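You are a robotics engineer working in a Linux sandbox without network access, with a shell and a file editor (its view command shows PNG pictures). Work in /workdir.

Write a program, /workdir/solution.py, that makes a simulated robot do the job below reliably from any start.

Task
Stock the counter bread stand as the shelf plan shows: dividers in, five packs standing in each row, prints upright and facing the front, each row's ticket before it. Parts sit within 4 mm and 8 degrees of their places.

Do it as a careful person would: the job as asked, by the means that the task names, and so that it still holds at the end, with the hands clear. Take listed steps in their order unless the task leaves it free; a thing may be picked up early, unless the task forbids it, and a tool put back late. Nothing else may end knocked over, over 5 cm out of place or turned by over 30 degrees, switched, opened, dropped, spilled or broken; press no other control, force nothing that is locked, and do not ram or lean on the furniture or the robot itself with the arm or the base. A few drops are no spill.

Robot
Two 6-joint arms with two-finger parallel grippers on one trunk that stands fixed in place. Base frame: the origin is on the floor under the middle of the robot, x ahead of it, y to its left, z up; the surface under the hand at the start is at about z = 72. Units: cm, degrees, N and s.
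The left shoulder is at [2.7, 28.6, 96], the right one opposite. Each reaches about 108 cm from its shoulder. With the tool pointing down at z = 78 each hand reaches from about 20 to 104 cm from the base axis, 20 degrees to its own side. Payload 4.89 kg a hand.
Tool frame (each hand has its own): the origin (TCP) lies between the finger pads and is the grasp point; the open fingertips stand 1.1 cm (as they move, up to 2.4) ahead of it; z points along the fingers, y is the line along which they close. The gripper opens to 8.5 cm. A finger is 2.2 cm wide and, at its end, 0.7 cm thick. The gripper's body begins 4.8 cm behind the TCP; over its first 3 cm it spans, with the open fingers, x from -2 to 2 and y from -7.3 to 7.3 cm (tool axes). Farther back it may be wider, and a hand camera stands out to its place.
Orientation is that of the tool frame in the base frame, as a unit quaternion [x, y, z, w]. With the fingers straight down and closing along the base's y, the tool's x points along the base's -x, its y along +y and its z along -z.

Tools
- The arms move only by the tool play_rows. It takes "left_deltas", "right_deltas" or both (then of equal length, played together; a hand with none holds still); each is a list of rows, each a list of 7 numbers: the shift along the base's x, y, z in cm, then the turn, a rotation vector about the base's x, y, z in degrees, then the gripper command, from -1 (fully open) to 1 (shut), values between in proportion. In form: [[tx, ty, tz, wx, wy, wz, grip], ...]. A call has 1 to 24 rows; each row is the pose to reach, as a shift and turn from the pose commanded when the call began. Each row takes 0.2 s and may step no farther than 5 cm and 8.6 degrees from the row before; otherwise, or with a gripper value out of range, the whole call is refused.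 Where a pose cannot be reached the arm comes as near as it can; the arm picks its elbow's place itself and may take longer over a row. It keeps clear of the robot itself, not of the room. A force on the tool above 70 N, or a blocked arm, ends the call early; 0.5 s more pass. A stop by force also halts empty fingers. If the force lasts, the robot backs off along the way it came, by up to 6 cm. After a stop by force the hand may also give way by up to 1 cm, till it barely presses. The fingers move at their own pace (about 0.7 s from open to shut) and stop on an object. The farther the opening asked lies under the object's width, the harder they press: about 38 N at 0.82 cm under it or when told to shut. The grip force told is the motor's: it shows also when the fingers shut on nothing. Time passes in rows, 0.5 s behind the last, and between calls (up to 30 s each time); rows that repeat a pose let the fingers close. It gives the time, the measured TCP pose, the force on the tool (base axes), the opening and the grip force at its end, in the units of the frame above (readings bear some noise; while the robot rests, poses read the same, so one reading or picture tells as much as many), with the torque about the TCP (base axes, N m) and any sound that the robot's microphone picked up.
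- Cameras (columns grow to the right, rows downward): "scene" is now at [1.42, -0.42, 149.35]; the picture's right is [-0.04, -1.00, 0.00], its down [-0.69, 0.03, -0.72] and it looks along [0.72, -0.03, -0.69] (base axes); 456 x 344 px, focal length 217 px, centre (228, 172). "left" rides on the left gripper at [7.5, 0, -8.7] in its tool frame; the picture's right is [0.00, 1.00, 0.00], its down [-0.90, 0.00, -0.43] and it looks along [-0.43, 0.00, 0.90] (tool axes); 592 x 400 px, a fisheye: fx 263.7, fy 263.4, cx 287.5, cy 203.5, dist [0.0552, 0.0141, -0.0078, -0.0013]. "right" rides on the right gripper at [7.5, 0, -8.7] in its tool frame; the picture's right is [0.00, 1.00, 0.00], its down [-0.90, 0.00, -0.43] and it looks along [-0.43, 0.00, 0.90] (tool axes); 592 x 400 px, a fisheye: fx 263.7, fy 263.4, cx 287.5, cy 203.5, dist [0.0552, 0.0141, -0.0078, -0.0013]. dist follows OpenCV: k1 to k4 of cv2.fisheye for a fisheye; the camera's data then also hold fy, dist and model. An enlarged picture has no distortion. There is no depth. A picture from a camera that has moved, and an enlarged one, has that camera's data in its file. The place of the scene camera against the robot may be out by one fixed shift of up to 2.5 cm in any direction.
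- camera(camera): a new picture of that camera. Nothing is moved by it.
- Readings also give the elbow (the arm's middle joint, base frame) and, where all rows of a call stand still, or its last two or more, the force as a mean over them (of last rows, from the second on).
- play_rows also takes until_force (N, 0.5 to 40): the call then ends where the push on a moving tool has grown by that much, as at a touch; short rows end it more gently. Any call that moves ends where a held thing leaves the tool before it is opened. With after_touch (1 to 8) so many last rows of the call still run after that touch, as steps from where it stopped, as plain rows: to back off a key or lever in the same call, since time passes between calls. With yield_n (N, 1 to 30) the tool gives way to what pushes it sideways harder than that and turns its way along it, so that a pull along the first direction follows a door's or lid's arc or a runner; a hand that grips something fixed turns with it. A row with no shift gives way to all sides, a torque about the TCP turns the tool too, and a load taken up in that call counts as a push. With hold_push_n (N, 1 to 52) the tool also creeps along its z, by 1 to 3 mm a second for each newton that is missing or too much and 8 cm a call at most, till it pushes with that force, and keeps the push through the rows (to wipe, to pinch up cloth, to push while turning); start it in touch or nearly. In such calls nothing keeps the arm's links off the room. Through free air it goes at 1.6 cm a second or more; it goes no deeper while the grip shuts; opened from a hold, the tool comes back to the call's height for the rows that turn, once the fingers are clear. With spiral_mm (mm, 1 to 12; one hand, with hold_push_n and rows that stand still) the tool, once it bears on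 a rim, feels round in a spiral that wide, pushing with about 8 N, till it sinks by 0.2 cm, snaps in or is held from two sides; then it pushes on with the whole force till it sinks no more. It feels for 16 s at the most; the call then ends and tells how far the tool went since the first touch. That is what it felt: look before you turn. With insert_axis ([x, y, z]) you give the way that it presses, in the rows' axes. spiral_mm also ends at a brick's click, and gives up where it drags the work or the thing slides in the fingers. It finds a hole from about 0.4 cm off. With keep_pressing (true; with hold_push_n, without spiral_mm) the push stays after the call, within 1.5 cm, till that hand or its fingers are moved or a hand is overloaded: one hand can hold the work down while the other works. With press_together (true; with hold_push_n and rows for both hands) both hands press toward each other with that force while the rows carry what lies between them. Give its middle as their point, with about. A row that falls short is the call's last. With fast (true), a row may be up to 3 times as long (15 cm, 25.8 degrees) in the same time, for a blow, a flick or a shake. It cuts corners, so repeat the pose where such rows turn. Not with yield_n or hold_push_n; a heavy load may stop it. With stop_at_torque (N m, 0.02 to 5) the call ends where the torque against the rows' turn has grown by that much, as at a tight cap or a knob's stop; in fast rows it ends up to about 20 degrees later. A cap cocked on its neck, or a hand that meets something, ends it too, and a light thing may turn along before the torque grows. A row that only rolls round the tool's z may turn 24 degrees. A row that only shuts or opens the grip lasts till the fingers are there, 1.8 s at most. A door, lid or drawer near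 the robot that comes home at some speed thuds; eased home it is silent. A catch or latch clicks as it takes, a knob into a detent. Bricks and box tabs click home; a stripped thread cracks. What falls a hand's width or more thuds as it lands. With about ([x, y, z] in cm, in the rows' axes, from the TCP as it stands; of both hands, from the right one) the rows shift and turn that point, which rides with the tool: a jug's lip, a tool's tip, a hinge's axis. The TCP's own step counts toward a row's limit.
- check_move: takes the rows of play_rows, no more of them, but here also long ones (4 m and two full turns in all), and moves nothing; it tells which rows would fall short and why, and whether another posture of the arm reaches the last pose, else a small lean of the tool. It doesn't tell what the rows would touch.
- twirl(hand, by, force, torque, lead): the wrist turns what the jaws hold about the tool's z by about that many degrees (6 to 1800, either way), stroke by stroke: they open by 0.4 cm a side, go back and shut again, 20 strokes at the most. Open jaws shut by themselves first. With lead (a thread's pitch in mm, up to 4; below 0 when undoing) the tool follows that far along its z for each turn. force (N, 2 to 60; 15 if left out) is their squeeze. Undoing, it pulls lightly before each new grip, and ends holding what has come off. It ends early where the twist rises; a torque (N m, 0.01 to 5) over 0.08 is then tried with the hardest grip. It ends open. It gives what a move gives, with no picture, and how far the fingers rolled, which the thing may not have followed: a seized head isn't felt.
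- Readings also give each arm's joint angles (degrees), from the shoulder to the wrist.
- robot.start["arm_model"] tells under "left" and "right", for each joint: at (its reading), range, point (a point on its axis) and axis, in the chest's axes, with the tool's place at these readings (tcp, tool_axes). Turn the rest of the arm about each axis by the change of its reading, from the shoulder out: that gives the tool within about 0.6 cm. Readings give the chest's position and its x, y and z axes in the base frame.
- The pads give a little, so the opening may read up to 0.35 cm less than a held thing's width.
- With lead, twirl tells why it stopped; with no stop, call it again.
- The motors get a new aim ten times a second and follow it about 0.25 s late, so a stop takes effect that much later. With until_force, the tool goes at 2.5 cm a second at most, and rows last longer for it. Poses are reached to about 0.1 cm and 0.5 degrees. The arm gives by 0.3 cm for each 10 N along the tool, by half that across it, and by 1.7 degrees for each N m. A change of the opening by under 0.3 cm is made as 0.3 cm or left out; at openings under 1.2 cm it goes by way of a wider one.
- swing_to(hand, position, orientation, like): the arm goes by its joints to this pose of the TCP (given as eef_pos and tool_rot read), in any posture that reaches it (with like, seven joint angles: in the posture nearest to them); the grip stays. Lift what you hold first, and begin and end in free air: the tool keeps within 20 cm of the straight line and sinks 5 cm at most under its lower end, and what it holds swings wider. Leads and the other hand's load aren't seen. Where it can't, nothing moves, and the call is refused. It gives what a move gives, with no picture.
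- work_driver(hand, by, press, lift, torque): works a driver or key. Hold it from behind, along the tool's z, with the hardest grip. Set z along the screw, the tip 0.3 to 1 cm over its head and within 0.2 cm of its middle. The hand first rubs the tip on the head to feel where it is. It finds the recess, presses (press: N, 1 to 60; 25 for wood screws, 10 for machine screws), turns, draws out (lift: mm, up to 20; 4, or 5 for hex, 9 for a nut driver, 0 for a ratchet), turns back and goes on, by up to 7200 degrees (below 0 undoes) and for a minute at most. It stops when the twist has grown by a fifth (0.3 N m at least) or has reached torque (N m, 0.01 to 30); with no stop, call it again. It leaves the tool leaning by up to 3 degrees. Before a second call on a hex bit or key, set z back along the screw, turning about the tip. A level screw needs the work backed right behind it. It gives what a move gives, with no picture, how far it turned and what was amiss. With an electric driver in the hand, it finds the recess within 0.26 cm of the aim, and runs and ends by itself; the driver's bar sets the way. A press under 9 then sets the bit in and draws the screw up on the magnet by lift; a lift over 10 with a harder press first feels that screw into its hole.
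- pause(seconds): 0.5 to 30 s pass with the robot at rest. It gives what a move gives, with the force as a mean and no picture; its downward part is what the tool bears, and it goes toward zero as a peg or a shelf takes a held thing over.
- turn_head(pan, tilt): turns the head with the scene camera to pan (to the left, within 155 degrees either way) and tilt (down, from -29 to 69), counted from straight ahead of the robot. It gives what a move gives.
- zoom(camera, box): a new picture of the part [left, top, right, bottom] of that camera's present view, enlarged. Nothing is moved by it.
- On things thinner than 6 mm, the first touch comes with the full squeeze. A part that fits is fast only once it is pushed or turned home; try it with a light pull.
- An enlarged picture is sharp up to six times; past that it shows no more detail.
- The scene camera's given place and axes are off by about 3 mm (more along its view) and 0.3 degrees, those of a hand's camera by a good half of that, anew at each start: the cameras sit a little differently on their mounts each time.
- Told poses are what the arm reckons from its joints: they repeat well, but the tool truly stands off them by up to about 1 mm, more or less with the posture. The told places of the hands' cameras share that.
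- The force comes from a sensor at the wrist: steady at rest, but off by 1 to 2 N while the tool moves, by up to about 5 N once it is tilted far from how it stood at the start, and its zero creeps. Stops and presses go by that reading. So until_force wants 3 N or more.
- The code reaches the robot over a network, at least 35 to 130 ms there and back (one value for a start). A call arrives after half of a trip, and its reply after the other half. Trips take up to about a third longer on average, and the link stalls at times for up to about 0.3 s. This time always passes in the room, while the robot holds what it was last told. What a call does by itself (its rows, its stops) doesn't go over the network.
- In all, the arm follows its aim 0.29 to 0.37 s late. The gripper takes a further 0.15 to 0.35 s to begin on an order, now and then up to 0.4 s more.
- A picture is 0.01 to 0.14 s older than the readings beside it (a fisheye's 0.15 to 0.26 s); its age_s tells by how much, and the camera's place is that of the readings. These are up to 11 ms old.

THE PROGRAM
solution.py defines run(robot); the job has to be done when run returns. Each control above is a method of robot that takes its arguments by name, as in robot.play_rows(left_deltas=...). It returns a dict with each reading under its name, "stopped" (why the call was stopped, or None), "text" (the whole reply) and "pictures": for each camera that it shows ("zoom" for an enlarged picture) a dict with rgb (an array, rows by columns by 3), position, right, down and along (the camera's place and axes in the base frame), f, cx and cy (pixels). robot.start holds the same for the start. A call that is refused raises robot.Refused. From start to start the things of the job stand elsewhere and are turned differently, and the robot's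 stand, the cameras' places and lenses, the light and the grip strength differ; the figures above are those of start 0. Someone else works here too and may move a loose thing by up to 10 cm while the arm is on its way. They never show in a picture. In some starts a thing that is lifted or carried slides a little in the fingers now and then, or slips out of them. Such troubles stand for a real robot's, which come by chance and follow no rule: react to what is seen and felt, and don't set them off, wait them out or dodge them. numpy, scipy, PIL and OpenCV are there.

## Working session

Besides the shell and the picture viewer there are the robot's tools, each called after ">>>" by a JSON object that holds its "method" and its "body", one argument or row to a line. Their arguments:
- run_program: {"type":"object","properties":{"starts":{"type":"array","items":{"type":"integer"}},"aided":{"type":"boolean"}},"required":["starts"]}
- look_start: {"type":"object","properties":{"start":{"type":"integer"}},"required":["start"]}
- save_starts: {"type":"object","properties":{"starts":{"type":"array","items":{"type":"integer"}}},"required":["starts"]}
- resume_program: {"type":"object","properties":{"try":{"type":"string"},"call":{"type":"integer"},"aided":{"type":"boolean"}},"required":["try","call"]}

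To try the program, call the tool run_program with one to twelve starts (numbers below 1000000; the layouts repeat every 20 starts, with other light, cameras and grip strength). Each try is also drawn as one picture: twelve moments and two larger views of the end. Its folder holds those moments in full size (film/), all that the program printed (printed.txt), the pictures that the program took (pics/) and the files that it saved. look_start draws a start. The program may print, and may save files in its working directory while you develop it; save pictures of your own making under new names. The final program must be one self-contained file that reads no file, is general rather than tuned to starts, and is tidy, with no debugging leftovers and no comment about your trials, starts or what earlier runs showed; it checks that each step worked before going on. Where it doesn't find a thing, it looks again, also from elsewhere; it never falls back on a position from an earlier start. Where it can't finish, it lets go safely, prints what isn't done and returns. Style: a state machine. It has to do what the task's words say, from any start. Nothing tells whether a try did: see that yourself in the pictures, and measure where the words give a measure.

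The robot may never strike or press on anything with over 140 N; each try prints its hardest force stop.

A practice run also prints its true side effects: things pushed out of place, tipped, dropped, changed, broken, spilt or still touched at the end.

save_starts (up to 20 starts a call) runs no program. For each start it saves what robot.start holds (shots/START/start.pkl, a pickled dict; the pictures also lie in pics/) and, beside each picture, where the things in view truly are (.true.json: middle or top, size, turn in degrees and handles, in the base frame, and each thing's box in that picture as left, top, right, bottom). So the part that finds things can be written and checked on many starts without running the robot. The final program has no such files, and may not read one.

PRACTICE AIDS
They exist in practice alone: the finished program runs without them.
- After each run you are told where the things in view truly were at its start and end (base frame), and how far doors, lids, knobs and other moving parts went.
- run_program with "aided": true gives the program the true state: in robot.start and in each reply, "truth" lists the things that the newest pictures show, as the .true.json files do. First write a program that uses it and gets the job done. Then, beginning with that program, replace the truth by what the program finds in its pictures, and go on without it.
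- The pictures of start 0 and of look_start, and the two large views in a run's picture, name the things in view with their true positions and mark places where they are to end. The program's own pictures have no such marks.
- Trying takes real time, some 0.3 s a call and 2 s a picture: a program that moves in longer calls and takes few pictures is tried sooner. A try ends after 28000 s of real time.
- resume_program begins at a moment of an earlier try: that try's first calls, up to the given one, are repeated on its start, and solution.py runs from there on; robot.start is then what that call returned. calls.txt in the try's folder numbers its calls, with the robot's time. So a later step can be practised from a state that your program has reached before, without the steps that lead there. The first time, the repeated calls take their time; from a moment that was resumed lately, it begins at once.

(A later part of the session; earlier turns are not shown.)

```bash
cd /workdir/dev && sed -n 1,340p src/g_job.py
```

```text
# ---------------------------------------------------------------- what is known of the counter

# seat: the part's pose in the stand's axes.
Task = collections.namedtuple("Task", "part seat")
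# A part's way in one grip. in_the_air: seat is then a pose in the base frame; aside, touches: see Planner.first_leg.
Leg = collections.namedtuple("Leg", "cost hand grip seat in_the_air aside touches", defaults=[False, 0.0, 0])

COUNTER = np.array([(x, y, TABLE_Z + z) for x, z in ((EDGE_X, 0), (118, 28)) for y in (-72, 66)])
SWEEP = [np.array([x, y * way, TABLE_Z + 3]) for x, way in ((65, 1), (90, -1)) for y in (-50, -25, 0, 25, 50)]
MEETINGS = [shift(68, 0, TABLE_Z + 30) @ turn(z=yaw) @ turn(x=roll)
            for yaw in range(0, 360, 15) for roll in (0, -20, 20, -45, 45)]


class GiveUp(Exception):
    pass


class Counter:
    """The stand with the parts that are in it, and the shelf plan behind it."""

    def __init__(self):
        self.stand = self.plan = self.order = None
        self.placed = []

    def stand_sightings(self, view):
        guesses = headed_all_ways(view.spots("slate", TABLE_Z + 3, 25), shift(z=-3), 15)
        fits = search([STAND], view, guesses, 15, [3, 3, 1.5, 0, 0, 8])
        return [shift(z=TABLE_Z - pose[2, 3]) @ pose for pose in distinct(fits, 0.55, 10)]

    def read_plan(self, view):
        """Finds the card, and reads the rows' colours off it from left to right."""
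        label = shift(z=-4.3) @ PLAN_LEAN @ shift(y=-PLAN_COLUMNS[1])
        guesses = [shift(*spot) @ turn(z=angle) @ label
                   for spot in view.spots("yellow", TABLE_Z + 4.4, 8) for angle in range(-45, 46, 15)]
        for card in distinct(search(PLAN, view, guesses, 6, [3, 3, 0.3, 0, 0, 10]), 0.65, 0)[:1]:
            stripes = [apply(card, [(0, y + 1.1, z) for z in range(9, 24)]) for y in PLAN_COLUMNS]
            order = [max(COLOURS, key=lambda colour: view.painted(colour, stripe)) for stripe in stripes]
            if len(set(order)) == 3:
                self.plan, self.order = card, order
        return self.plan is not None

    def plan_boxes(self):
        return [] if self.plan is None else [(self.plan, *PLAN_BOX)]

    def part_boxes(self, margin=0.0, but=None):
        return [task.part.box(self.stand @ task.seat, margin) for task in self.placed if task is not but]

    def stand_boxes(self):
        return [(self.stand, *box) for box in STAND_BOXES]

    def obstacles(self):
        return [*self.plan_boxes(), *self.stand_boxes(), *self.part_boxes()]

    def in_stand(self, pose):
        return count_inside(pose[:3, 3], [(self.stand, (-14, -19, 0), (13, 19, 14))]) > 0

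    def over(self, part, seat, offset):
        """A part's pose this far, in the stand's axes, off where it is set down in a seat."""
        seat = part.as_set_down(seat)
        place = shift(*seat[:3, 3])
        return self.stand @ place @ offset @ inverse(place) @ seat

    def way_in(self, part, seat):
        """The poses that a hand has to allow for when it brings a part into a seat."""
        offsets = [shift(z=1.5) @ part.entry, *(offset for offset, _ in part.way_down)]
        leant = [offset @ turn(y=-part.play_in_hand[4]) for offset in offsets]
        return [self.over(part, seat, offset) for offset in (np.eye(4), *offsets, *leant)]

    def fit_stand(self, view, guess, spread, screens=()):
        """Fits the stand's outline together with the slots, or the dividers in them."""
        dividers = [task for task in self.placed if isinstance(task.part, Divider)]
        shapes = [STAND, *(Shape("white edge", [apply(seat, part.shapes[0].faces[0])]) for part, seat in dividers)]
        hidden = [*screens, *((guess, *box) for box in SIDE_BOXES * (len(dividers) == 2)),
                  *(task.part.box(guess @ task.seat, (0.3, 0, 0)) for task in self.placed[2:])]
        return fit(shapes + [SLOTS] * (len(dividers) < 2), [view], guess, spread, hidden)

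    def tasks(self):
        """The job in the plan's order. The middle row comes last, so that packs can change hands in it."""
        divider, packs = Divider(), [Pack(colour) for colour in self.order]
        return ([Task(divider, shift(1.9, y, 4.9)) for y in SLOT_Y]
                + [Task(packs[row], shift(8.78 - 3.65 * place, ROW_Y[row], 5.7) @ turn(y=15))
                   for row in (0, 2, 1) for place in range(5)]
                + [Task(Ticket(colour), shift(-12.25, y, 3.0)) for colour, y in zip(self.order, ROW_Y)])

    def stops(self, part):
        """Free seats where a part can be left for another hand or grip."""
        def count(y):
            return sum(isinstance(task.part, type(part)) and abs(task.seat[1, 3] - y) < 3 for task in self.placed)

        if isinstance(part, Pack):
            return [shift(-6.5, y, 5.7) for y in ROW_Y if count(y) < 4]
        if isinstance(part, Ticket):
            return [shift(-12.25, y, 3.0) @ turn(z=yaw) for y in ROW_Y if not count(y) for yaw in (0, 180)]
        return []


def raised(tool, distance):
    """The tool drawn upward in the plane of its pads."""
    return shift(*(distance * frame(UP, tool[:3, 1])[:3, 0])) @ tool


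def cheapest(legs):
    return min([Leg(np.inf, None, None, None), *legs], key=lambda leg: leg.cost)


class Planner:
    """Finds the easiest way to bring a part to its seat: straight, by way of a stop, or from hand to hand."""

    def __init__(self, counter, hands, task):
        part = self.part = task.part
        self.hands, self.obstacles = hands, counter.obstacles()

        def legs_into(seat):
            return [Leg(cost, *hold, seat) for hold, cost in self.holds(counter.way_in(part, seat), part.grips).items()]

        straight = [leg for symmetry in part.symmetries for leg in legs_into(task.seat @ symmetry)]
        self.legs = list(straight)
        for legs in map(legs_into, counter.stops(part)):
            onward = self.joined({(leg.hand, leg.grip): leg.cost for leg in legs}, straight)
            self.legs += [leg._replace(cost=leg.cost + 3 + onward.cost) for leg in legs]

    def holds(self, poses, grips, clearance=3.5):
        """What it costs to hold the part in all these poses, for each hand and grip that can."""
        costs = {}
        for grip in grips:
            tools, corners = [pose @ grip.pose for pose in poses], gripper_corners(grip.width + self.part.let_go)
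            corners, slant = np.array([apply(tool, corners) for tool in tools]), angle_between(tools[0][:3, 2], -UP)
            if slant > 60 or corners[..., 2].min() < TABLE_Z + clearance or count_inside(corners, self.obstacles):
                continue
            for hand in self.hands:
                spare = min(map(hand.arm.spare, [shift(z=max(TRAVEL_Z - tools[0][2, 3], 8)) @ tools[0], *tools]))
                if spare > 0.4:
                    across = abs(tools[0][1, 3] - hand.arm.base[1])
                    costs[hand, grip] = grip.cost / 2 + slant / 30 + max(0.0, 1 - spare / 2) + across / 100
        return costs

    @staticmethod
    def joined(holds, legs):
        """The cheapest of the legs that begin with one of the holds."""
        return cheapest(leg._replace(cost=leg.cost + holds.get((leg.hand, leg.grip), np.inf)) for leg in legs)

    def first_leg(self, source, crowd, failures):
        """The leg that takes the part up, if possible by a grip that hasn't failed yet.

        A stray part has a crowd of points round it. To touch fewer, the open fingers may come down a little aside."""
        part, pose = self.part, self.part.as_gripped(source)
        grips, clearance = (part.grips, 3.5) if crowd is None else (part.grips + part.edge_grips, 0.6)
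        legs = []
        for (hand, grip), cost in self.holds([pose], grips, clearance).items():
            onward = [self.offer(hand, grip)] if grip in part.edge_grips else self.legs
            leg, tool = self.joined({(hand, grip): cost + 2 * failures[grip]}, onward), pose @ grip.pose
            if crowd is None:
                legs.append(leg)
                continue
            pinched = count_inside(crowd, gripper_boxes(tool, grip.width))
            for aside in np.array([0, -0.5, 0.5]) * (grip.ajar - grip.width - 0.5 * (not grip.soft)):
                touches = (pinched + 2 * count_inside(crowd, hand_boxes(tool @ shift(y=aside), grip.ajar))) / 3
                legs.append(leg._replace(cost=leg.cost + touches / 6 + abs(aside), aside=aside, touches=touches))
        return cheapest(legs)

    def way_out(self, source, crowd):
        """The hand that drags a stray part into the open, its pose with the fingertips in the part, and the shift."""
        part, ways = self.part, [(np.inf, None, None, None)]
        margin, top = 1.0 * (part.half > part.half.min()), part.body(source)[:, 2].max() - source[2, 3]
        for angle in range(0, 360, 30):
            spot = shift(*source[:3, 3]) @ turn(z=angle) @ shift(x=-part.half[2] / 2)
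            holds = {hold: cost + count_inside(crowd, gripper_boxes(shift(z=top) @ spot @ hold[1].pose, 0.0)) / 6
                     for hold, cost in self.holds([shift(z=top) @ spot], FINGERTIPS, 0.6).items()}
            bumps = 0
            for distance in (3, 6, 9, 12) if holds else ():
                way, (hand, grip) = shift(*(distance * spot[:3, 0])), min(holds, key=holds.get)
                moved = part.as_gripped(way @ source)
                bumps += count_inside(crowd, [part.box(moved)]) / 30
                cramped = count_inside(crowd, [part.box(moved, margin), part.box(moved, 3 * margin)]) / 60
                cramped += 8 * (not self.holds([moved], part.edge_grips, 0.6)) + max(EDGE_X + 7 - moved[0, 3], 0)
                ways.append((holds[hand, grip] + distance + bumps + cramped, hand, spot @ grip.pose, way))
        return min(ways, key=lambda way: way[0])[1:]

    def offer(self, hand, grip):
        """The leg that ends with the part held out to the other hand."""
        inward, grips = (1, -1.2 * np.sign(hand.arm.base[1]), -0.1), self.grips_beside(grip)
        offers = [Leg(8 + angle_between((pose @ grip.pose)[:3, 2], inward) / 12, hand, grip, pose, True)
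                  for pose in MEETINGS]
        return cheapest(leg._replace(cost=leg.cost + self.take_over(leg, grips).cost)
                        for leg in offers if leg.cost < 11.5 and hand.arm.spare(leg.seat @ grip.pose) > 2)

    def grips_beside(self, first):
        """The grips by which a second hand can take the part without touching the first."""
        body = np.concatenate([filled(pose, np.subtract(low, 0.35), np.add(high, 0.35))
                               for pose, low, high in hand_boxes(first.pose, first.width)])
        return [grip for grip in self.part.grips if not count_inside(body, hand_boxes(grip.pose, grip.ajar))]

    def take_over(self, offer, grips):
        """The leg by which the other hand takes what is held out."""
        return self.joined(self.holds([offer.seat], grips), [leg for leg in self.legs if leg.hand is not offer.hand])


# ---------------------------------------------------------------- the state machine

class Job:
    """Each state is a method that does one step, checks it and returns the next state."""

    VISITS = 20

    def __init__(self, robot):
        self.link = Link(robot)
        self.hands = [Hand(self.link, side) for side in ("left", "right")]
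        self.cameras = {hand: HandCamera(hand) for hand in self.hands}
        self.scene = SceneCamera(self.link)
        self.counter = Counter()
        self.todo, self.undone = [], []
        self.visits, self.failures = collections.Counter(), collections.Counter()   # of states, of grips; per task
        self.overview = None                          # the newest view of the whole counter
        self.loose = collections.defaultdict(list)    # the poses of the parts to take, the next one first
        self.last_seen = []                           # spots at which to look first
        self.seen = None                              # the pose of a part that was set down or traced
        self.crowd = None                             # boxes of the things round it, if it was traced
        self.hand, self.leg = self.hands[0], None     # the hand over the counter, and what is planned for the part
        self.held = self.taken_at = None              # the part's pose in the tool's axes; the tool's when taking it up
        self.probe = np.eye(4)                        # a shift of the seat, found by touch or by trial

    def run(self):
        state = self.prepare
        while state:
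            self.visits[state] += 1
            try:
                if self.visits[state] > self.VISITS:
                    raise GiveUp(f"the step '{state.__name__}' does not succeed")
                state = state()
            except (GiveUp, self.link.robot.Refused) as reason:
                print(f"Trouble: {reason}.")
                state = None if state in (self.give_up, self.inspect) else self.give_up
        undone = [task.part.name for task in self.undone + self.todo] if self.counter.order else ["the whole job"]
        print(f"Not done: {', '.join(undone)}." if undone else "The stand is stocked.")

    # -- helpers

    @property
    def task(self):
        return self.todo[0]

    @property
    def part(self):
        return self.task.part

    def begin_task(self):
        self.visits.clear()
        self.failures.clear()
        self.crowd, self.last_seen = None, []

    def planner(self):
        return Planner(self.counter, self.hands, self.task)

    def use(self, hand):
        """Only one hand works over the counter at a time."""
        if hand is not self.hand:
            self.hand.park()
            self.hand = hand
        return hand

    def look(self, box=None):
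        return self.cameras[self.hand].look(box)

    def views_of(self, spots, distance, glance=13, yaw=0):
        """One view after the other of the spots, each from the free hand on its side."""
        free = [hand for hand in self.hands if self.held is None or hand is not self.leg.hand]
        for index, spot in enumerate(spots):
            if any(np.linalg.norm(spot - other) < 5 for other in spots[:index]):
                continue
            for hand in sorted(free, key=lambda hand: abs(hand.arm.base[1] - spot[1]) - 20 * (hand is self.hand)):
                pose = hand.viewpoint(spot, distance, glance, yaw)
                if pose is not None and not self.use(hand).travel(pose, FULL_OPENING):
                    yield self.look()
                    break

    def look_over_counter(self):
        self.hand.park()
        self.overview = self.scene.look(COUNTER, self.counter.plan_boxes())
        return self.overview

    def loose_parts(self, view, expected=None):
        """The parts of the present kind that are not in their seats. A file of packs goes on beyond the view."""
        view.screens += self.counter.part_boxes(0.2)
        poses = [pose for pose in self.part.sightings(view, expected)
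                 if not count_inside(pose[:3, 3], self.counter.part_boxes(0.3) + self.counter.plan_boxes())]
        while isinstance(self.part, Pack) and 0 < len(poses) < sum(task.part is self.part for task in self.todo):
            poses.append(levelled(poses[-1]) @ shift(x=CARTON_PITCH) @ turn(y=15))
        return poses

    def traced(self, spots):
        """Looks from three sides at one spot after the other, till the part shows there in whatever posture."""
        part, counter = self.part, self.counter
        for spot in spots if part.skin else []:
            views = [view for yaw in (-100, 0, 100) for view in self.views_of([spot], 28, max(part.glance, 25), yaw)]
            if len(views) < 2:
                continue
            known = [(other.skin, counter.stand @ seat) for other, seat in counter.placed if other.skin]
            found = locate(part.skin, views, strewn(spot, 12), known + [(part.skin, pose) for pose in self.loose[part]])
            note("part", part.name, found.share, found.pose)
            if found.share > part.least_evidence:
                self.seen, self.last_seen = part.right_way_up(found.pose, views), [found.pose[:3, 3]]
                self.crowd = self.crowd_round(self.seen, views)
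                return True
        return False

    def crowd_round(self, pose, views):
        """Points in the things that stand round a part."""
        bodies = [kind.body(other) for kind in dict.fromkeys(task.part for task in self.todo)
                  for other in self.loose[kind] or kind.sightings(views[1]) if apart(other, pose)[0] > 3]
        fixed = [filled(*box) for box in self.counter.obstacles()]
        points = np.concatenate([woodwork(views, pose[:3, 3]), *bodies, *fixed])
        beyond = np.abs(apply(inverse(pose), points)) - self.part.half
        return points[(beyond.max(1) > 0) & (beyond.max(1) < 15)]

    def holding(self):
        return self.leg.hand.holds(self.leg.grip)

    def seize(self, leg, pose):
        """Goes down over a part and closes the fingers on it. If they don't hold it, they come up again."""
        hand, grip = leg.hand, leg.grip
        pose = pose @ shift(*(leg.aside * grip.pose[:3, 1]))
        tool = pose @ grip.pose
        short = np.inf if hand.go(raised(tool, 4.5), 1.5) else hand.feel(tool, 0.15)
        if short < 0.9:
            if short:
                short += 0.15
                hand.go(raised(tool, short))
            hand.close(grip)
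            note("seize", short, hand.opening, hand.squeeze, hand.force)
            if hand.holds(grip):
                self.leg, self.held = leg, inverse(raised(tool, short)) @ pose
                return True
            hand.grip(grip.ajar)
        hand.go(raised(tool, 8), 2)
        self.failures[grip] += 1
        return False

    def measure_stand(self, view, screens=()):
        """Brings the stand's pose up to date; False if the view doesn't show it near its last place."""
        found = self.counter.fit_stand(view, self.counter.stand, [0.3, 0.3, 0.04, 0, 0, 0.6], screens)
```

```bash
cd /workdir/dev && sed -n 340,700p src/g_job.py
```

```text
        found = self.counter.fit_stand(view, self.counter.stand, [0.3, 0.3, 0.04, 0, 0, 0.6], screens)
        note("stand", found.share, found.pose)
        if found.share > 0.6:
            self.counter.stand = shift(z=TABLE_Z - found.pose[2, 3]) @ found.pose
        return found.share > 0.6

    def measure_part(self, place):
        """Measures the part's pose near a place in the stand; False if it doesn't show there."""
        part, counter, view = self.part, self.counter, self.look()
        self.measure_stand(view, [part.box(counter.stand @ place, (1, 0, 0))])
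        found = fit(part.shapes, [view], counter.stand @ place, part.play_in_seat, counter.stand_boxes())
        note("part", part.name, found.share, found.pose)
        self.seen, self.crowd, self.last_seen = found.pose, None, [found.pose[:3, 3]]
        return found.share > part.least_share

    def tool_for(self, offset):
        """The tool's pose that has the held part this far off its seat, in the stand's axes."""
        return self.counter.over(self.part, self.leg.seat, self.probe @ offset) @ inverse(self.held)

    def lookout(self):
        """Beside the seat and over everything, with the camera between the slots or straight over a divider."""
        stand, over = self.counter.stand, self.tool_for(shift(z=14.4 - self.leg.seat[2, 3]))
        camera = inverse(stand) @ over @ CAMERA_ON_TOOL
        for y in [0] if isinstance(self.part, Divider) else sorted(SLOT_Y, key=lambda y: abs(y - camera[1, 3])):
            pose = shift(*((y - camera[1, 3]) * stand[:3, 1])) @ over
            if abs(y + 25 * camera[1, 2]) < 18 and self.hand.arm.spare(pose) > 0.5 and self.hand.passes(pose):
                return pose
        return over

    def height_over(self, offset):
        return (self.hand.pose - self.tool_for(offset))[2, 3]

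    # -- states

    def prepare(self):
        for hand in self.hands:
            self.cameras[hand].calibrate()
            hand.park()
        return self.survey

    def survey(self):
        """Finds the stand with the scene camera, or else with a hand's, and measures it from close by."""
        counter, overview = self.counter, self.look_over_counter()
        views = itertools.chain([overview], self.views_of(SWEEP[:5], 45))
        for rough in itertools.chain.from_iterable(map(counter.stand_sightings, views)):
            for view in self.views_of([rough[:3, 3]], 36):
                counter.stand = fit([STAND], [view], slide(STAND, view, rough, 14).pose, [2, 2, 0.1, 0, 0, 3],
                                    reaches=(24, 12, 6, 3)).pose
                if self.measure_stand(view):
                    self.scene.calibrate(overview, counter.stand)
                    return self.choose if counter.order else self.read_plan
        raise GiveUp("the stand is not to be found")

    def read_plan(self):
        counter = self.counter
        views = itertools.chain([self.overview], self.views_of([spot + (10, 0, 8) for spot in SWEEP[5:]], 45, 60))
        if not any(map(counter.read_plan, views)):
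            raise GiveUp("the shelf plan is not to be found")
        for hand in self.hands:
            hand.tall_things = counter.plan_boxes()
        self.todo = counter.tasks()
        self.begin_task()
        return self.true_up

    def true_up(self):
        for hand in sorted(self.hands, key=lambda hand: hand is not self.hand):
            self.cameras[self.use(hand)].true_up(self.counter.stand)
        return self.choose

    def choose(self):
        if not self.todo:
            return self.inspect
        if self.held is not None:
            return self.carry
        return self.approach if self.loose[self.part] else self.find

    def find(self):
        """Has a hand look where the part was last, where the scene camera gives a clue, and at last all over."""
        again, self.crowd = self.visits[self.find] > 1, None
        if again:
            self.look_over_counter()
        self.overview.screens = self.counter.plan_boxes() + self.counter.part_boxes(0.5)
        spots = self.last_seen + self.part.clues(self.overview)
        for group in (spots, SWEEP) if again else (spots,):
            for view in self.views_of(group, 27, self.part.glance):
                self.loose[self.part] = self.loose_parts(view)
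                if self.loose[self.part]:
                    return self.approach
            if again and self.traced(group):
                return self.judge
        if again:
            raise GiveUp(f"a {self.part.name} is not to be found")
        return self.find

    def approach(self):
        """Picks a hand and a grip, and hovers over the part.

        One that has fallen into a tight spot is dragged out; one that can't be had waits till its fellows are gone."""
        poses, failures = self.loose[self.part], sum(self.failures.values())
        self.leg = self.planner().first_leg(poses[0], self.crowd, self.failures)
        fallen = self.crowd is not None and self.leg.grip not in self.part.grips
        if fallen and self.visits[self.drag] < failures + 3 * (self.leg.cost == np.inf or self.leg.touches > 4):
            return self.drag
        if len(poses) > 1 and (self.leg.cost == np.inf or failures > 2) and not self.counter.in_stand(poses[0]):
            poses.pop(0)
            self.failures.clear()
            self.crowd = None
            return self.approach
        if self.leg.cost == np.inf:
            raise GiveUp(f"no hand can bring the {self.part.name} to its place")
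        note("leg", self.leg.hand.side, (self.part.grips + self.part.edge_grips).index(self.leg.grip), self.leg.cost, self.leg.aside, self.leg.touches, len(poses))
        hover = raised(self.part.as_gripped(poses[0]) @ self.leg.grip.pose, 8)
        if self.use(self.leg.hand).travel(hover, self.leg.grip.ajar):
            self.failures[self.leg.grip] += 1
            return self.approach
        return self.aim if self.crowd is None else self.grasp

    def drag(self):
        """Rests the shut fingers lightly on a fallen part, and draws it along."""
        hand, tool, way = self.planner().way_out(self.loose[self.part][0], self.crowd)
        if hand is None or self.use(hand).travel(raised(tool, 10), 0.0):
            return self.approach
        self.last_seen = [(way @ self.loose[self.part].pop(0))[:3, 3]]
        hand.go(raised(tool, 4.5), 1.5)
        hand.feel(raised(tool, -1), 0.1)
        note("drag", self.leg.cost, self.leg.touches, way[:2, 3], (hand.pose - tool)[2, 3])
        hand.play([hand.pose] * 4 + hand.line(hand.pose, way @ hand.pose, 0.2), hold_push_n=3)
        note("dragged", hand.force, (hand.pose - tool)[:3, 3])
        hand.go(raised(hand.pose, 8), 1.5)
        return self.trace

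    def aim(self):
        """Looks again, and goes on only if the part is right under the fingers."""
        (source, *others), view = self.loose[self.part], self.look()
        if self.counter.in_stand(source):
            found = fit(self.part.shapes, [view], source, self.part.play_in_seat)
            seen = [found.pose, *others] if found.share > 0.4 else []
        else:
            seen = self.loose_parts(view, source)
        self.loose[self.part], self.last_seen = seen, [source[:3, 3]]
        if not seen:
            return self.trace
        note("part", self.part.name, 1, seen[0])
        return self.grasp if near(levelled(seen[0]), levelled(source), 1.5, 6) else self.approach

    def grasp(self):
        source = self.loose[self.part].pop(0)
        self.last_seen = [source[:3, 3]]
        if not self.seize(self.leg, self.part.as_gripped(source)):
            return self.trace
        self.taken_at = self.hand.pose
        return self.carry

    def carry(self):
        hand, leg = self.use(self.leg.hand), self.leg
        hand.go(shift(z=3) @ hand.pose, 1)
        stopped = self.holding() and hand.travel(leg.seat @ inverse(self.held) if leg.in_the_air else self.lookout())
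        if not self.holding():
            return self.lost
        if stopped:
            return self.carry
        return self.check_offer if leg.in_the_air else self.align

    def check_offer(self):
        """The other hand looks at what is held out; if it is held otherwise than thought, it is held out anew."""
        giver = self.leg
        self.hand = next(hand for hand in self.hands if hand is not giver.hand)
        patience = self.visits[self.check_offer]
        if self.traced([giver.seat[:3, 3]]) and not near(self.seen, giver.seat, 0.6 + patience / 5, 10 + 5 * patience):
            held = inverse(giver.hand.pose) @ self.seen
            leg = self.planner().offer(giver.hand, dataclasses.replace(giver.grip, pose=inverse(held)))
            if leg.cost == np.inf:
                raise GiveUp(f"the {self.part.name} cannot change hands")
            self.leg, self.held = leg, held
            return self.carry
        return self.take_over if self.holding() else self.lost

    def take_over(self):
        giver, planner = self.leg, self.planner()
        taker = planner.take_over(giver, planner.grips_beside(giver.grip))
        if taker.hand.travel(raised(giver.seat @ taker.grip.pose, 8), taker.grip.ajar):
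            return self.check_offer
        if not self.seize(taker, giver.seat):
            return self.check_offer
        giver.hand.grip(giver.grip.ajar)
        giver.hand.go(giver.hand.pose @ shift(z=-10), 1)
        giver.hand.park()
        return self.carry

    def align(self):
        """Measures the stand, and the part in the fingers, in one picture."""
        view, tool = self.look(WIDEST if isinstance(self.part, Divider) else WIDE), self.hand.pose
        if not self.measure_stand(view, [self.part.box(tool @ self.held, 0.4)]) and not self.visits[self.survey]:
            return self.survey
        found = self.part.fit_in_hand(view, tool @ self.held)
        note("part", self.part.name, found.share, found.pose)
        if found.share > 0.3:
            self.held = inverse(tool) @ found.pose
        return self.enter

    def enter(self):
        """Brings the part to just over its seat."""
        hand, part = self.hand, self.part
        self.probe = shift(*part.probes[self.visits[self.back_out] % len(part.probes)])
        entry = self.tool_for(part.entry)
        if hand.follow([(shift(z=max(self.height_over(part.entry), 0)) @ entry, 2), (entry, 1.5)]):
            return self.back_out
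        return self.perch if isinstance(part, Divider) else self.insert

    def perch(self):
        """Stands a divider in its slots with its nose on the front wall, and grips it anew in case it has slid."""
        hand, perch = self.hand, self.part.perch
        hand.go(self.tool_for(shift(z=1) @ perch), 0.4, until_force=5)
        short = hand.feel(self.tool_for(shift(z=-0.7) @ perch), 0.15)
        note("sag", self.height_over(perch), hand.force)
        if not 0 < short < 3.5:
            return self.back_out
        hand.grip(self.leg.grip.ajar)
        hand.go(self.tool_for(perch), 0.4, until_force=5)
        hand.close(self.leg.grip)
        return self.feel_wall

    def feel_wall(self):
        """Lifts the divider a little and backs it up to the stand's back wall, till it gets no farther."""
        start, wall, beyond = (self.tool_for(nose_down(5, x, 5.0)) for x in (-0.7, 0, 1.3))
        if self.hand.go(start, 0.7):
            return self.back_out
        if self.hand.feel(beyond, 0.06) > 1.3:
            self.hand.feel(beyond, 0.06)
        felt = (self.hand.pose - wall)[:3, 3] @ self.counter.stand[:3, 0]
        note("wall", felt, self.hand.force)
        self.probe = shift(x=felt - 0.04) @ self.probe
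        return self.insert if self.holding() else self.lost

    def insert(self):
        part = self.part
        self.hand.follow([(self.tool_for(pose), step) for pose, step in part.way_down], until_force=part.push)
        note("in", (self.hand.pose - self.tool_for(np.eye(4)))[:3, 3], self.hand.force)
        height = self.height_over(np.eye(4))
        if self.holding() and height < 0.6:
            return self.release
        return self.feel_slot if self.holding() and height < 1.6 and isinstance(part, Ticket) else self.back_out

    def feel_slot(self):
        """A ticket that stands on its holder's rim feels round for the slot."""
        self.hand.play([self.hand.pose] * 2, hold_push_n=6, spiral_mm=4, insert_axis=[0, 0, -1])
        off = (self.hand.pose - self.tool_for(np.eye(4)))[:3, 3] @ self.counter.stand[:3, :3]
        note("in", off, self.hand.force)
        self.probe = shift(*off[:2]) @ self.probe
        return self.release if self.holding() and off[2] < 0.45 else self.back_out

    def back_out(self):
        """The part has caught on something: it is lifted, and brought up again."""
        if not self.holding():
            return self.lost
        self.hand.go(shift(z=max(1 - self.height_over(self.part.entry), 0)) @ self.hand.pose, 1)
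        return self.carry

    def release(self):
        hand, part = self.hand, self.part
        upright, self.held = self.tool_for(np.eye(4)), None
        hand.grip(self.leg.grip.width + part.let_go)
        hand.follow([(shift(z=lift) @ upright, step) for lift, step in ((1.7, 0.35), (3.8, 0.7), (9, 2))])
        return self.verify

    def verify(self):
        place = self.part.as_set_down(self.leg.seat)
        return self.judge if self.measure_part(place) else self.trace

    def judge(self):
        """A part that is not in its seat is taken up again; a pack in its seat has to lean like its fellows."""
        if not self.part.is_in(self.counter.stand @ self.task.seat, self.seen):
            self.loose[self.part].insert(0, self.seen)
            return self.approach
        if isinstance(self.part, Pack) and not 9 < roll_and_lean(self.seen)[1] < 21.5 and self.visits[self.lean] < 3:
            return self.lean
        return self.tick_off

    def lean(self):
        """With the outside of the shut fingers, tips an upright pack back, or pushes in the foot of one that slouches."""
        hand, grip, stand = self.use(self.leg.hand), self.leg.grip, self.counter.stand
        middle = shift(*self.seen[:3, 3]) @ turn(z=heading(stand))

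        def at(x, z):
            return middle @ shift(x, 0, z) @ grip.pose

        if roll_and_lean(self.seen)[1] < 15:
            height, end = 1.5, 0.3 * self.visits[self.lean] - 1.75
        else:
            height, end = -0.5, (inverse(middle) @ stand @ self.task.seat)[0, 3] - 2.6
        hand.travel(at(-3.2, 8), 0.0)
        hand.go(at(-3.2, 3.5), 1)
        hand.follow([(at(-3.2, height), 0.5), (at(end, height), 0.25)], until_force=4)
        hand.follow([(at(end - 0.4, height + 0.5), 0.5), (at(end + 1.4, 9), 2)])
        hand.grip(grip.ajar)
        return self.judge if self.measure_part(self.task.seat) else self.trace

    def tick_off(self):
        self.counter.placed.append(self.todo.pop(0))
        self.begin_task()
        return self.choose

    def lost(self):
        """The part has left the fingers."""
        self.held, self.last_seen = None, [np.append(self.leg.hand.pose[:2, 3], TABLE_Z + 3)]
        self.use(self.leg.hand)
        return self.trace

    def trace(self):
        """Looks for the part in any posture near where it was last."""
        return self.judge if self.traced(self.last_seen) else self.find

    def give_up(self):
        """Puts back what is held, and goes on without this kind of part if the rest can do without it."""
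        if self.held is not None:
            hand = self.use(self.leg.hand)
            hand.travel(shift(z=8) @ self.taken_at)
            hand.go(self.taken_at, 0.4, until_force=4)
            hand.grip(self.leg.grip.ajar)
            self.held = None
        dropped = [task for task in self.todo if task.part is self.part or isinstance(self.part, Divider)]
        self.undone += dropped
        self.todo = self.todo[len(dropped):]
        self.begin_task()
        return self.choose

    def inspect(self):
        for view in self.views_of([apply(self.counter.stand, (-3, y, 5)) for y in SLOT_Y], 27, 25, heading(self.counter.stand)):
            self.measure_stand(view)
        self.hand.park()


def run(robot):
    Job(robot).run()
```

```bash
cd /workdir/dev && cat src/d_hand.py src/f_cameras.py
```

```text
# ---------------------------------------------------------------- arms and hands

FULL_OPENING = 8.5
SOFT_SQUEEZE = 5.3
FINGERS_DOWN = frame([-1, 0, 0], [0, 0, -1])
CAMERA_ON_TOOL = frame([0, 1, 0], [-0.43, 0, 0.903], [7.5, 0, -8.7])
TRAVEL_Z = TABLE_Z + 18.0


def tip_reach(opening):
    """How far the fingertips stand ahead of the TCP."""
    return float(np.interp(opening, [0, 2, 3.5, 5, 6.5, 8.5], [2.38, 2.36, 2.25, 2.03, 1.72, 1.1]))


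def gripper_boxes(tool, opening):
    """Boxes (pose, low, high) round the fingers, their links and the palm."""
    tip, half = tip_reach(opening), opening / 2
    finger = [((-1.2, half - 0.1, tip - 4.0), (1.2, half + 1.4, tip + 0.1)),
              ((-1.6, half + 0.1, tip - 6.0), (1.6, half + 3.3, tip - 3.9)),
              ((-2.0, min(half, 0.6 + half / 2), -8.5), (2.0, 6.8, tip - 5.3))]
    return ([(tool @ turn(z=angle), low, high) for angle in (0, 180) for low, high in finger]
            + [(tool, (-3.2, -4.0, -14.0), (3.2, 4.0, -6.0))])


def hand_boxes(tool, opening):
    """The gripper's boxes, and one round its camera."""
    return [*gripper_boxes(tool, opening), (tool, (3.2, -2.4, -12.2), (10.4, 2.4, -7.8))]


def gripper_corners(opening):
    """Outer points of the knuckles, the camera, the box opposite it and the wrist, in the tool's axes."""
    spans = [((-1.5, 1.5), opening / 2 + 3.2, (tip_reach(opening) - 4.35,)), ((-2.0, 2.0), 6.75, (-7.3,)),
             ((6.4, 9.9), 1.9, (-8.3, -11.6)), ((-5.4,), 1.7, (-8.4, -12.2)), ((-4.0, 4.0), 4.0, (-14, -20, -28))]
    return np.array([(x, y, z) for xs, half, zs in spans for x in xs for y in (-half, half) for z in zs])


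def filled(pose, low, high):
    """Points all through a box, some half a centimetre apart."""
    steps = [np.linspace(start + 0.1, end - 0.1, int(2 * (end - start)) + 1) for start, end in zip(low, high)]
    return apply(pose, np.stack(np.meshgrid(*steps), axis=-1).reshape(-1, 3))


def count_inside(points, boxes):
    count = 0
    for pose, low, high in boxes:
        local = (points - pose[:3, 3]) @ pose[:3, :3]
        count += np.all((local > low) & (local < high), axis=-1).sum()
    return count


class Arm:
    """Closed-form kinematics of one arm in its elbow-up posture; the left mirrors the right."""

    def __init__(self, model, chest):
        points, axes = np.array(model["point"]), np.array(model["axis"])
        self.mirror = np.array([1.0, np.sign(axes[0][2]), 1.0])
        self.base = points[0] + chest
        self.upper = np.linalg.norm(np.cross(points[3] - points[1], axes[1]))
        self.fore = np.linalg.norm(np.cross(points[4] - points[3], axes[1]))
        self.offset = abs((points[5] - points[0]) @ axes[1])
        self.wrist = abs((points[6] - points[5]) @ axes[5])
        self.tool = abs((model["tcp"] - points[5]) @ axes[6])

    def solve(self, tool):
        """Angles that fix the tool's orientation (pan, pitch, swing, roll), and the reach to spare."""
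        x_axis, z_axis = tool[:3, 0] * self.mirror, tool[:3, 2] * self.mirror
        wrist = (tool[:3, 3] - self.base) * self.mirror - self.tool * z_axis
        radius = np.sqrt(max(wrist[0] ** 2 + wrist[1] ** 2 - self.offset ** 2, 1.0))
        pan = np.arctan2(wrist[1], wrist[0]) - np.arctan2(self.offset, radius)
        back = turn(z=-np.degrees(pan))[:3, :3]
        x_axis, z_axis = back @ x_axis, back @ z_axis
        pitch = np.arctan2(-z_axis[0], -z_axis[2])
        link = np.array([np.cos(pitch), 0, -np.sin(pitch)])
        roll = np.arctan2(z_axis @ np.cross(x_axis, link), -link @ x_axis)
        stretch = np.hypot(radius - self.wrist * link[0], wrist[2] - self.wrist * link[2])
        angles = np.degrees([pan, pitch, np.arccos(np.clip(z_axis[1], -1, 1)), roll])
        return angles, min(self.upper + self.fore - stretch, stretch - 22.0)

    def spare(self, tool):
        """How much farther than this the arm could reach; below 0 if it can't take the pose."""
        (pan, _, swing, roll), left_over = self.solve(tool)
        return left_over if abs(roll) < 170 and 20 < swing < 160 and abs(pan) < 75 else -1.0

    def orientation(self, angles):
        pan, pitch, swing, roll = angles
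        axes = (turn(z=pan) @ turn(y=pitch) @ turn(x=-swing) @ turn(y=roll))[:3, :3]
        return frame(-axes[:, 0] * self.mirror, axes[:, 1] * self.mirror)


class Link:
    """The robot, with its newest readings kept at hand."""

    def __init__(self, robot):
        self.robot = robot
        self.readings = dict(robot.start)

    def call(self, control, **arguments):
        reply = getattr(self.robot, control)(**arguments)
        self.readings.update(reply)
        return reply


class Hand:
    """One arm with its gripper. Moves return why they were stopped, or None."""

    def __init__(self, link, side):
        self.link, self.side = link, side
        self.arm = Arm(link.readings["arm_model"][side], np.array(link.readings["chest position"]))
        self.asked, self.trims = self.opening, collections.defaultdict(float)
        self.rest = shift(38, 1.24 * self.arm.base[1], TABLE_Z + 32) @ FINGERS_DOWN
        self.tall_things = []

    def reading(self, name):
        return self.link.readings[f"{self.side}_{name}"]

    @property
    def pose(self):
        pose = shift(*self.reading("eef_pos"))
        pose[:3, :3] = Rotation.from_quat(self.reading("tool_rot")).as_matrix()
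        return pose

    @property
    def opening(self):
        return self.reading("opening")

    @property
    def squeeze(self):
        return self.reading("grasp_force")

    @property
    def force(self):
        return np.array(self.reading("wrist_force"))

    def play(self, poses, opening=None, **options):
        """Plays one row for each pose, in as few calls as it takes."""
        if opening is not None:
            self.asked = opening
        grip = float(np.clip(1 - 2 * self.asked / FULL_OPENING, -1, 1))
        origin = self.pose
        for first in range(0, len(poses), 24):
            batch = poses[first:first + 24]
            rows = [[*(pose[:3, 3] - origin[:3, 3]).tolist(), *untwist(pose @ inverse(origin))[3:].tolist(), grip]
                    for pose in batch]
            reply = self.link.call("play_rows", **{f"{self.side}_deltas": rows}, **options)
            stopped = reply["stopped"] or next((name for name in reply if "out of reach" in name), None)
            if stopped:
                return stopped
            origin = batch[-1]
        return None

    def line(self, start, end, step):
        """Poses on a straight line, with the wrist turning the way that its joints allow."""
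        first, last = self.arm.solve(start)[0], self.arm.solve(end)[0]
        distance, angle = apart(start, end)
        count = int(max(1, np.ceil(distance / step), np.ceil(angle / 8)))
        while True:
            poses = [shift(*(start[:3, 3] + share * (end[:3, 3] - start[:3, 3])))
                     @ self.arm.orientation(first + share * (last - first))
                     for share in np.linspace(0, 1, count + 1)]
            if all(apart(a, b)[1] < 8.3 for a, b in zip(poses, poses[1:])):
                return poses[1:]
            count += 1 + count // 8

    def follow(self, legs, opening=None, **options):
        """Goes through the legs, each a goal pose and the length of a row on the way there."""
        poses, start = [], self.pose
        for end, step in legs:
            poses += self.line(start, end, step)
            start = end
        return self.play(poses + poses[-1:] * 2, opening, **options)

    def go(self, goal, step=3.0, opening=None, **options):
        return self.follow([(goal, step)], opening, **options)

    def feel(self, goal, step):
        """Goes gently toward the goal till it gets no farther, as one stop may be noise. Gives the way that is left."""
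        left = np.inf
        while self.go(goal, step, until_force=3):
            before, left = left, apart(self.pose, goal)[0]
            if left > before - 0.06:
                return left
        return 0.0

    def passes(self, tool):
        """Whether the hand, with a part in it, keeps off the tall things."""
        load = [(x, y, 6.5) for x in (-6, 6) for y in (-3, 3)]
        return not count_inside(apply(tool, [*gripper_corners(FULL_OPENING), *load]), self.tall_things)

    def travel(self, goal, opening=None):
        """Goes up, across and down, over the low things and round the tall ones."""
        ends = [shift(z=max(TRAVEL_Z - pose[2, 3], 0)) @ pose for pose in (self.pose, goal)]
        way = ends
        for back in (8, 16):
            if not all(self.passes(pose) for a, b in zip(way, way[1:]) for pose in self.line(a, b, 2.0)[1:-2]):
                way = [ends[0], *(shift(x=-back) @ end for end in ends if end[0, 3] > 80), ends[1]]
        stopped = self.follow([(way[0], 2.5), *((pose, 4.5) for pose in way[1:]), (goal, 2.5)], opening)
        if not stopped and not near(self.pose, goal, 0.5, 1.5):
            stopped = self.go(goal)
        return stopped

    def grip(self, opening):
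        return self.play([self.pose], opening)

    def close(self, grip):
        """Shuts on a hard part. A soft one is pinched, and the squeeze that this gives trims the next pinch."""
        trim = self.trims[grip.width]
        for _ in range(6 if grip.soft else 0):
            stopped = self.grip(grip.ask + trim)
            if not stopped and self.opening < grip.width + 0.15 and self.squeeze < 12:
                trim += (self.squeeze - SOFT_SQUEEZE) / 45
                if abs(self.squeeze - SOFT_SQUEEZE) < 1.6:
                    self.trims[grip.width] = max(trim, -0.2)
                    return
            self.grip(grip.width + 0.4)
        self.grip(grip.ask + trim)

    def holds(self, grip):
        return max(self.asked, 0.15) < self.opening < grip.width + 0.5 and self.squeeze > 0.7

    def park(self):
        if apart(self.pose, self.rest)[0] > 2:
            return self.travel(self.rest)
        return None

    def viewpoint(self, target, distance, glance, yaw):
        """A pose from which the camera sees the target that far off the vertical, or as near to it as it can."""
        outward = unit((target - self.arm.base) * [1, 1, 0])
        for slant in range(max(glance - 38, 0), 61, 5):
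            tool = twist([0, 0, 0, *(slant * np.cross(outward, UP))]) @ turn(z=yaw) @ FINGERS_DOWN
            sight = apply(tool @ CAMERA_ON_TOOL @ turn(x=25 - min(glance, 38)), [0, 0, distance])
            tool = shift(*(target - sight)) @ tool
            if self.arm.spare(tool) > 1 and tool[2, 3] > TABLE_Z + 14 and self.passes(tool):
                return tool
        return None


# ---------------------------------------------------------------- cameras

CLOSE, WIDE, WIDEST = [118, 33, 458, 373], [88, 0, 488, 400], [48, 0, 528, 400]


def white_point(pictures):
    """The colour of the counter top in the pictures."""
    top = np.array([(x, y, TABLE_Z) for x in range(52, 100) for y in range(-60, 60)], float)
    views = [View(picture, 1.0, np.eye(4)) for picture in pictures]
    pixels = np.concatenate([sample(view.colour, view.project(top)[None])[0, view.shows(top)] for view in views])
    low, high = np.percentile(pixels.min(1), [75, 92])
    return np.median(pixels[(pixels.min(1) >= low) & (pixels.min(1) <= high)], axis=0)


class HandCamera:
    """The camera on a hand. Its true seat is found from where it sees the open finger pads."""

    def __init__(self, hand):
        self.hand = hand
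        self.white, self.correction = None, np.eye(4)

    def shoot(self, box):
        return self.hand.link.call("zoom", camera=self.hand.side, box=box)["pictures"]["zoom"]

    def calibrate(self):
        """Moves the open hand to its rest; the brightest of the pictures on the way leaves only the fingers dark."""
        hand, pictures, seats = self.hand, [], []
        inward = -np.sign(hand.rest[1, 3])
        for forward, yaw in ((22, 25), (10, -20), (0, 0), (5, 45), (0, -45)):
            hand.travel(shift(x=forward) @ hand.rest @ turn(z=-inward * yaw), FULL_OPENING)
            pictures.append(self.shoot(CLOSE))
            seats.append(untwist(inverse(hand.pose) @ View(pictures[-1], 1.0, np.eye(4)).pose))
            if len(pictures) < 3:
                continue
            self.white = white_point(pictures)
            blend = dict(pictures[0], rgb=np.max([picture["rgb"] for picture in pictures], axis=0))
            view = View(blend, self.white, np.eye(4), FINGER_BACKS)
            view.pose = twist(np.mean(seats, axis=0))
            pads = fit([OPEN_PADS], [view], np.eye(4), [0.2] * 6, reaches=(18, 10, 5, 3))
            if pads.share > 0.6:
                self.correction = inverse(view.pose) @ inverse(pads.pose) @ view.pose
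                return

    def true_up(self, stand):
        """Looks at the stand before and after half a turn of the wrist, and aims the camera so that both agree."""
        hand, middle, fits = self.hand, stand[:3, 3] + 4 * UP, []
        over = hand.viewpoint(middle, 27, 13, 0)
        for roll in () if over is None else (-90, 90):
            hand.travel(over @ turn(z=roll), 0.0)
            fits.append(fit([STAND, SLOTS], [self.look()], stand, [0.3, 0.3, 0.04, 0, 0, 0.6]))
        if fits and min(found.share for found in fits) > 0.6:
            sideways = (fits[1].pose - fits[0].pose)[:3, 3] @ hand.pose[:3, 1] / 2
            aim = turn(x=np.degrees(sideways / apply(inverse(hand.pose), middle)[2]))
            self.correction = inverse(CAMERA_ON_TOOL) @ aim @ CAMERA_ON_TOOL @ self.correction
            note("aim", sideways, fits[0].share, fits[1].share)

    def look(self, box=None):
        screens = gripper_boxes(self.hand.pose, self.hand.opening) + self.hand.tall_things
        return View(self.shoot(box or WIDE), self.white, self.correction, screens)


class SceneCamera:
    """The head camera. Its views are put together from enlarged tiles."""

    ZOOM = 4

    def __init__(self, link):
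        self.link = link
        self.correction = np.eye(4)

    def look(self, points, screens=()):
        whole = self.link.call("camera", camera="scene")["pictures"]["scene"]
        plain = View(whole, 1.0, self.correction)
        tile = plain.size // self.ZOOM
        pixels = np.clip(plain.project(points), 0, plain.size)
        counts = np.maximum(np.ceil(np.ptp(pixels, axis=0) / tile), 1).astype(int)
        corner = np.clip((pixels.min(0) + pixels.max(0) - counts * tile) // 2, 0, plain.size - counts * tile)
        tiles = [[self.tile(corner + tile * (column, row), tile) for column in range(counts[0])]
                 for row in range(counts[1])]
        joined = dict(tiles[0][0], rgb=np.vstack([np.hstack([each["rgb"] for each in row]) for row in tiles]))
        return View(joined, white_point([whole]), self.correction, screens)

    def tile(self, corner, size):
        box = [int(edge) for edge in (*corner, *(corner + size))]
        return self.link.call("zoom", camera="scene", box=box)["pictures"]["zoom"]

    def calibrate(self, view, stand):
        """Shifts the camera, and this view of it, so that it sees the stand where a hand has measured it."""
        seen = fit([STAND], [view], slide(STAND, view, stand, 5).pose, [1.5, 1.5, 1.5, 0, 0, 0.3])
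        if seen.share > 0.7:
            change = inverse(view.pose) @ stand @ inverse(seen.pose) @ view.pose
            self.correction, view.pose = self.correction @ change, view.pose @ change
```

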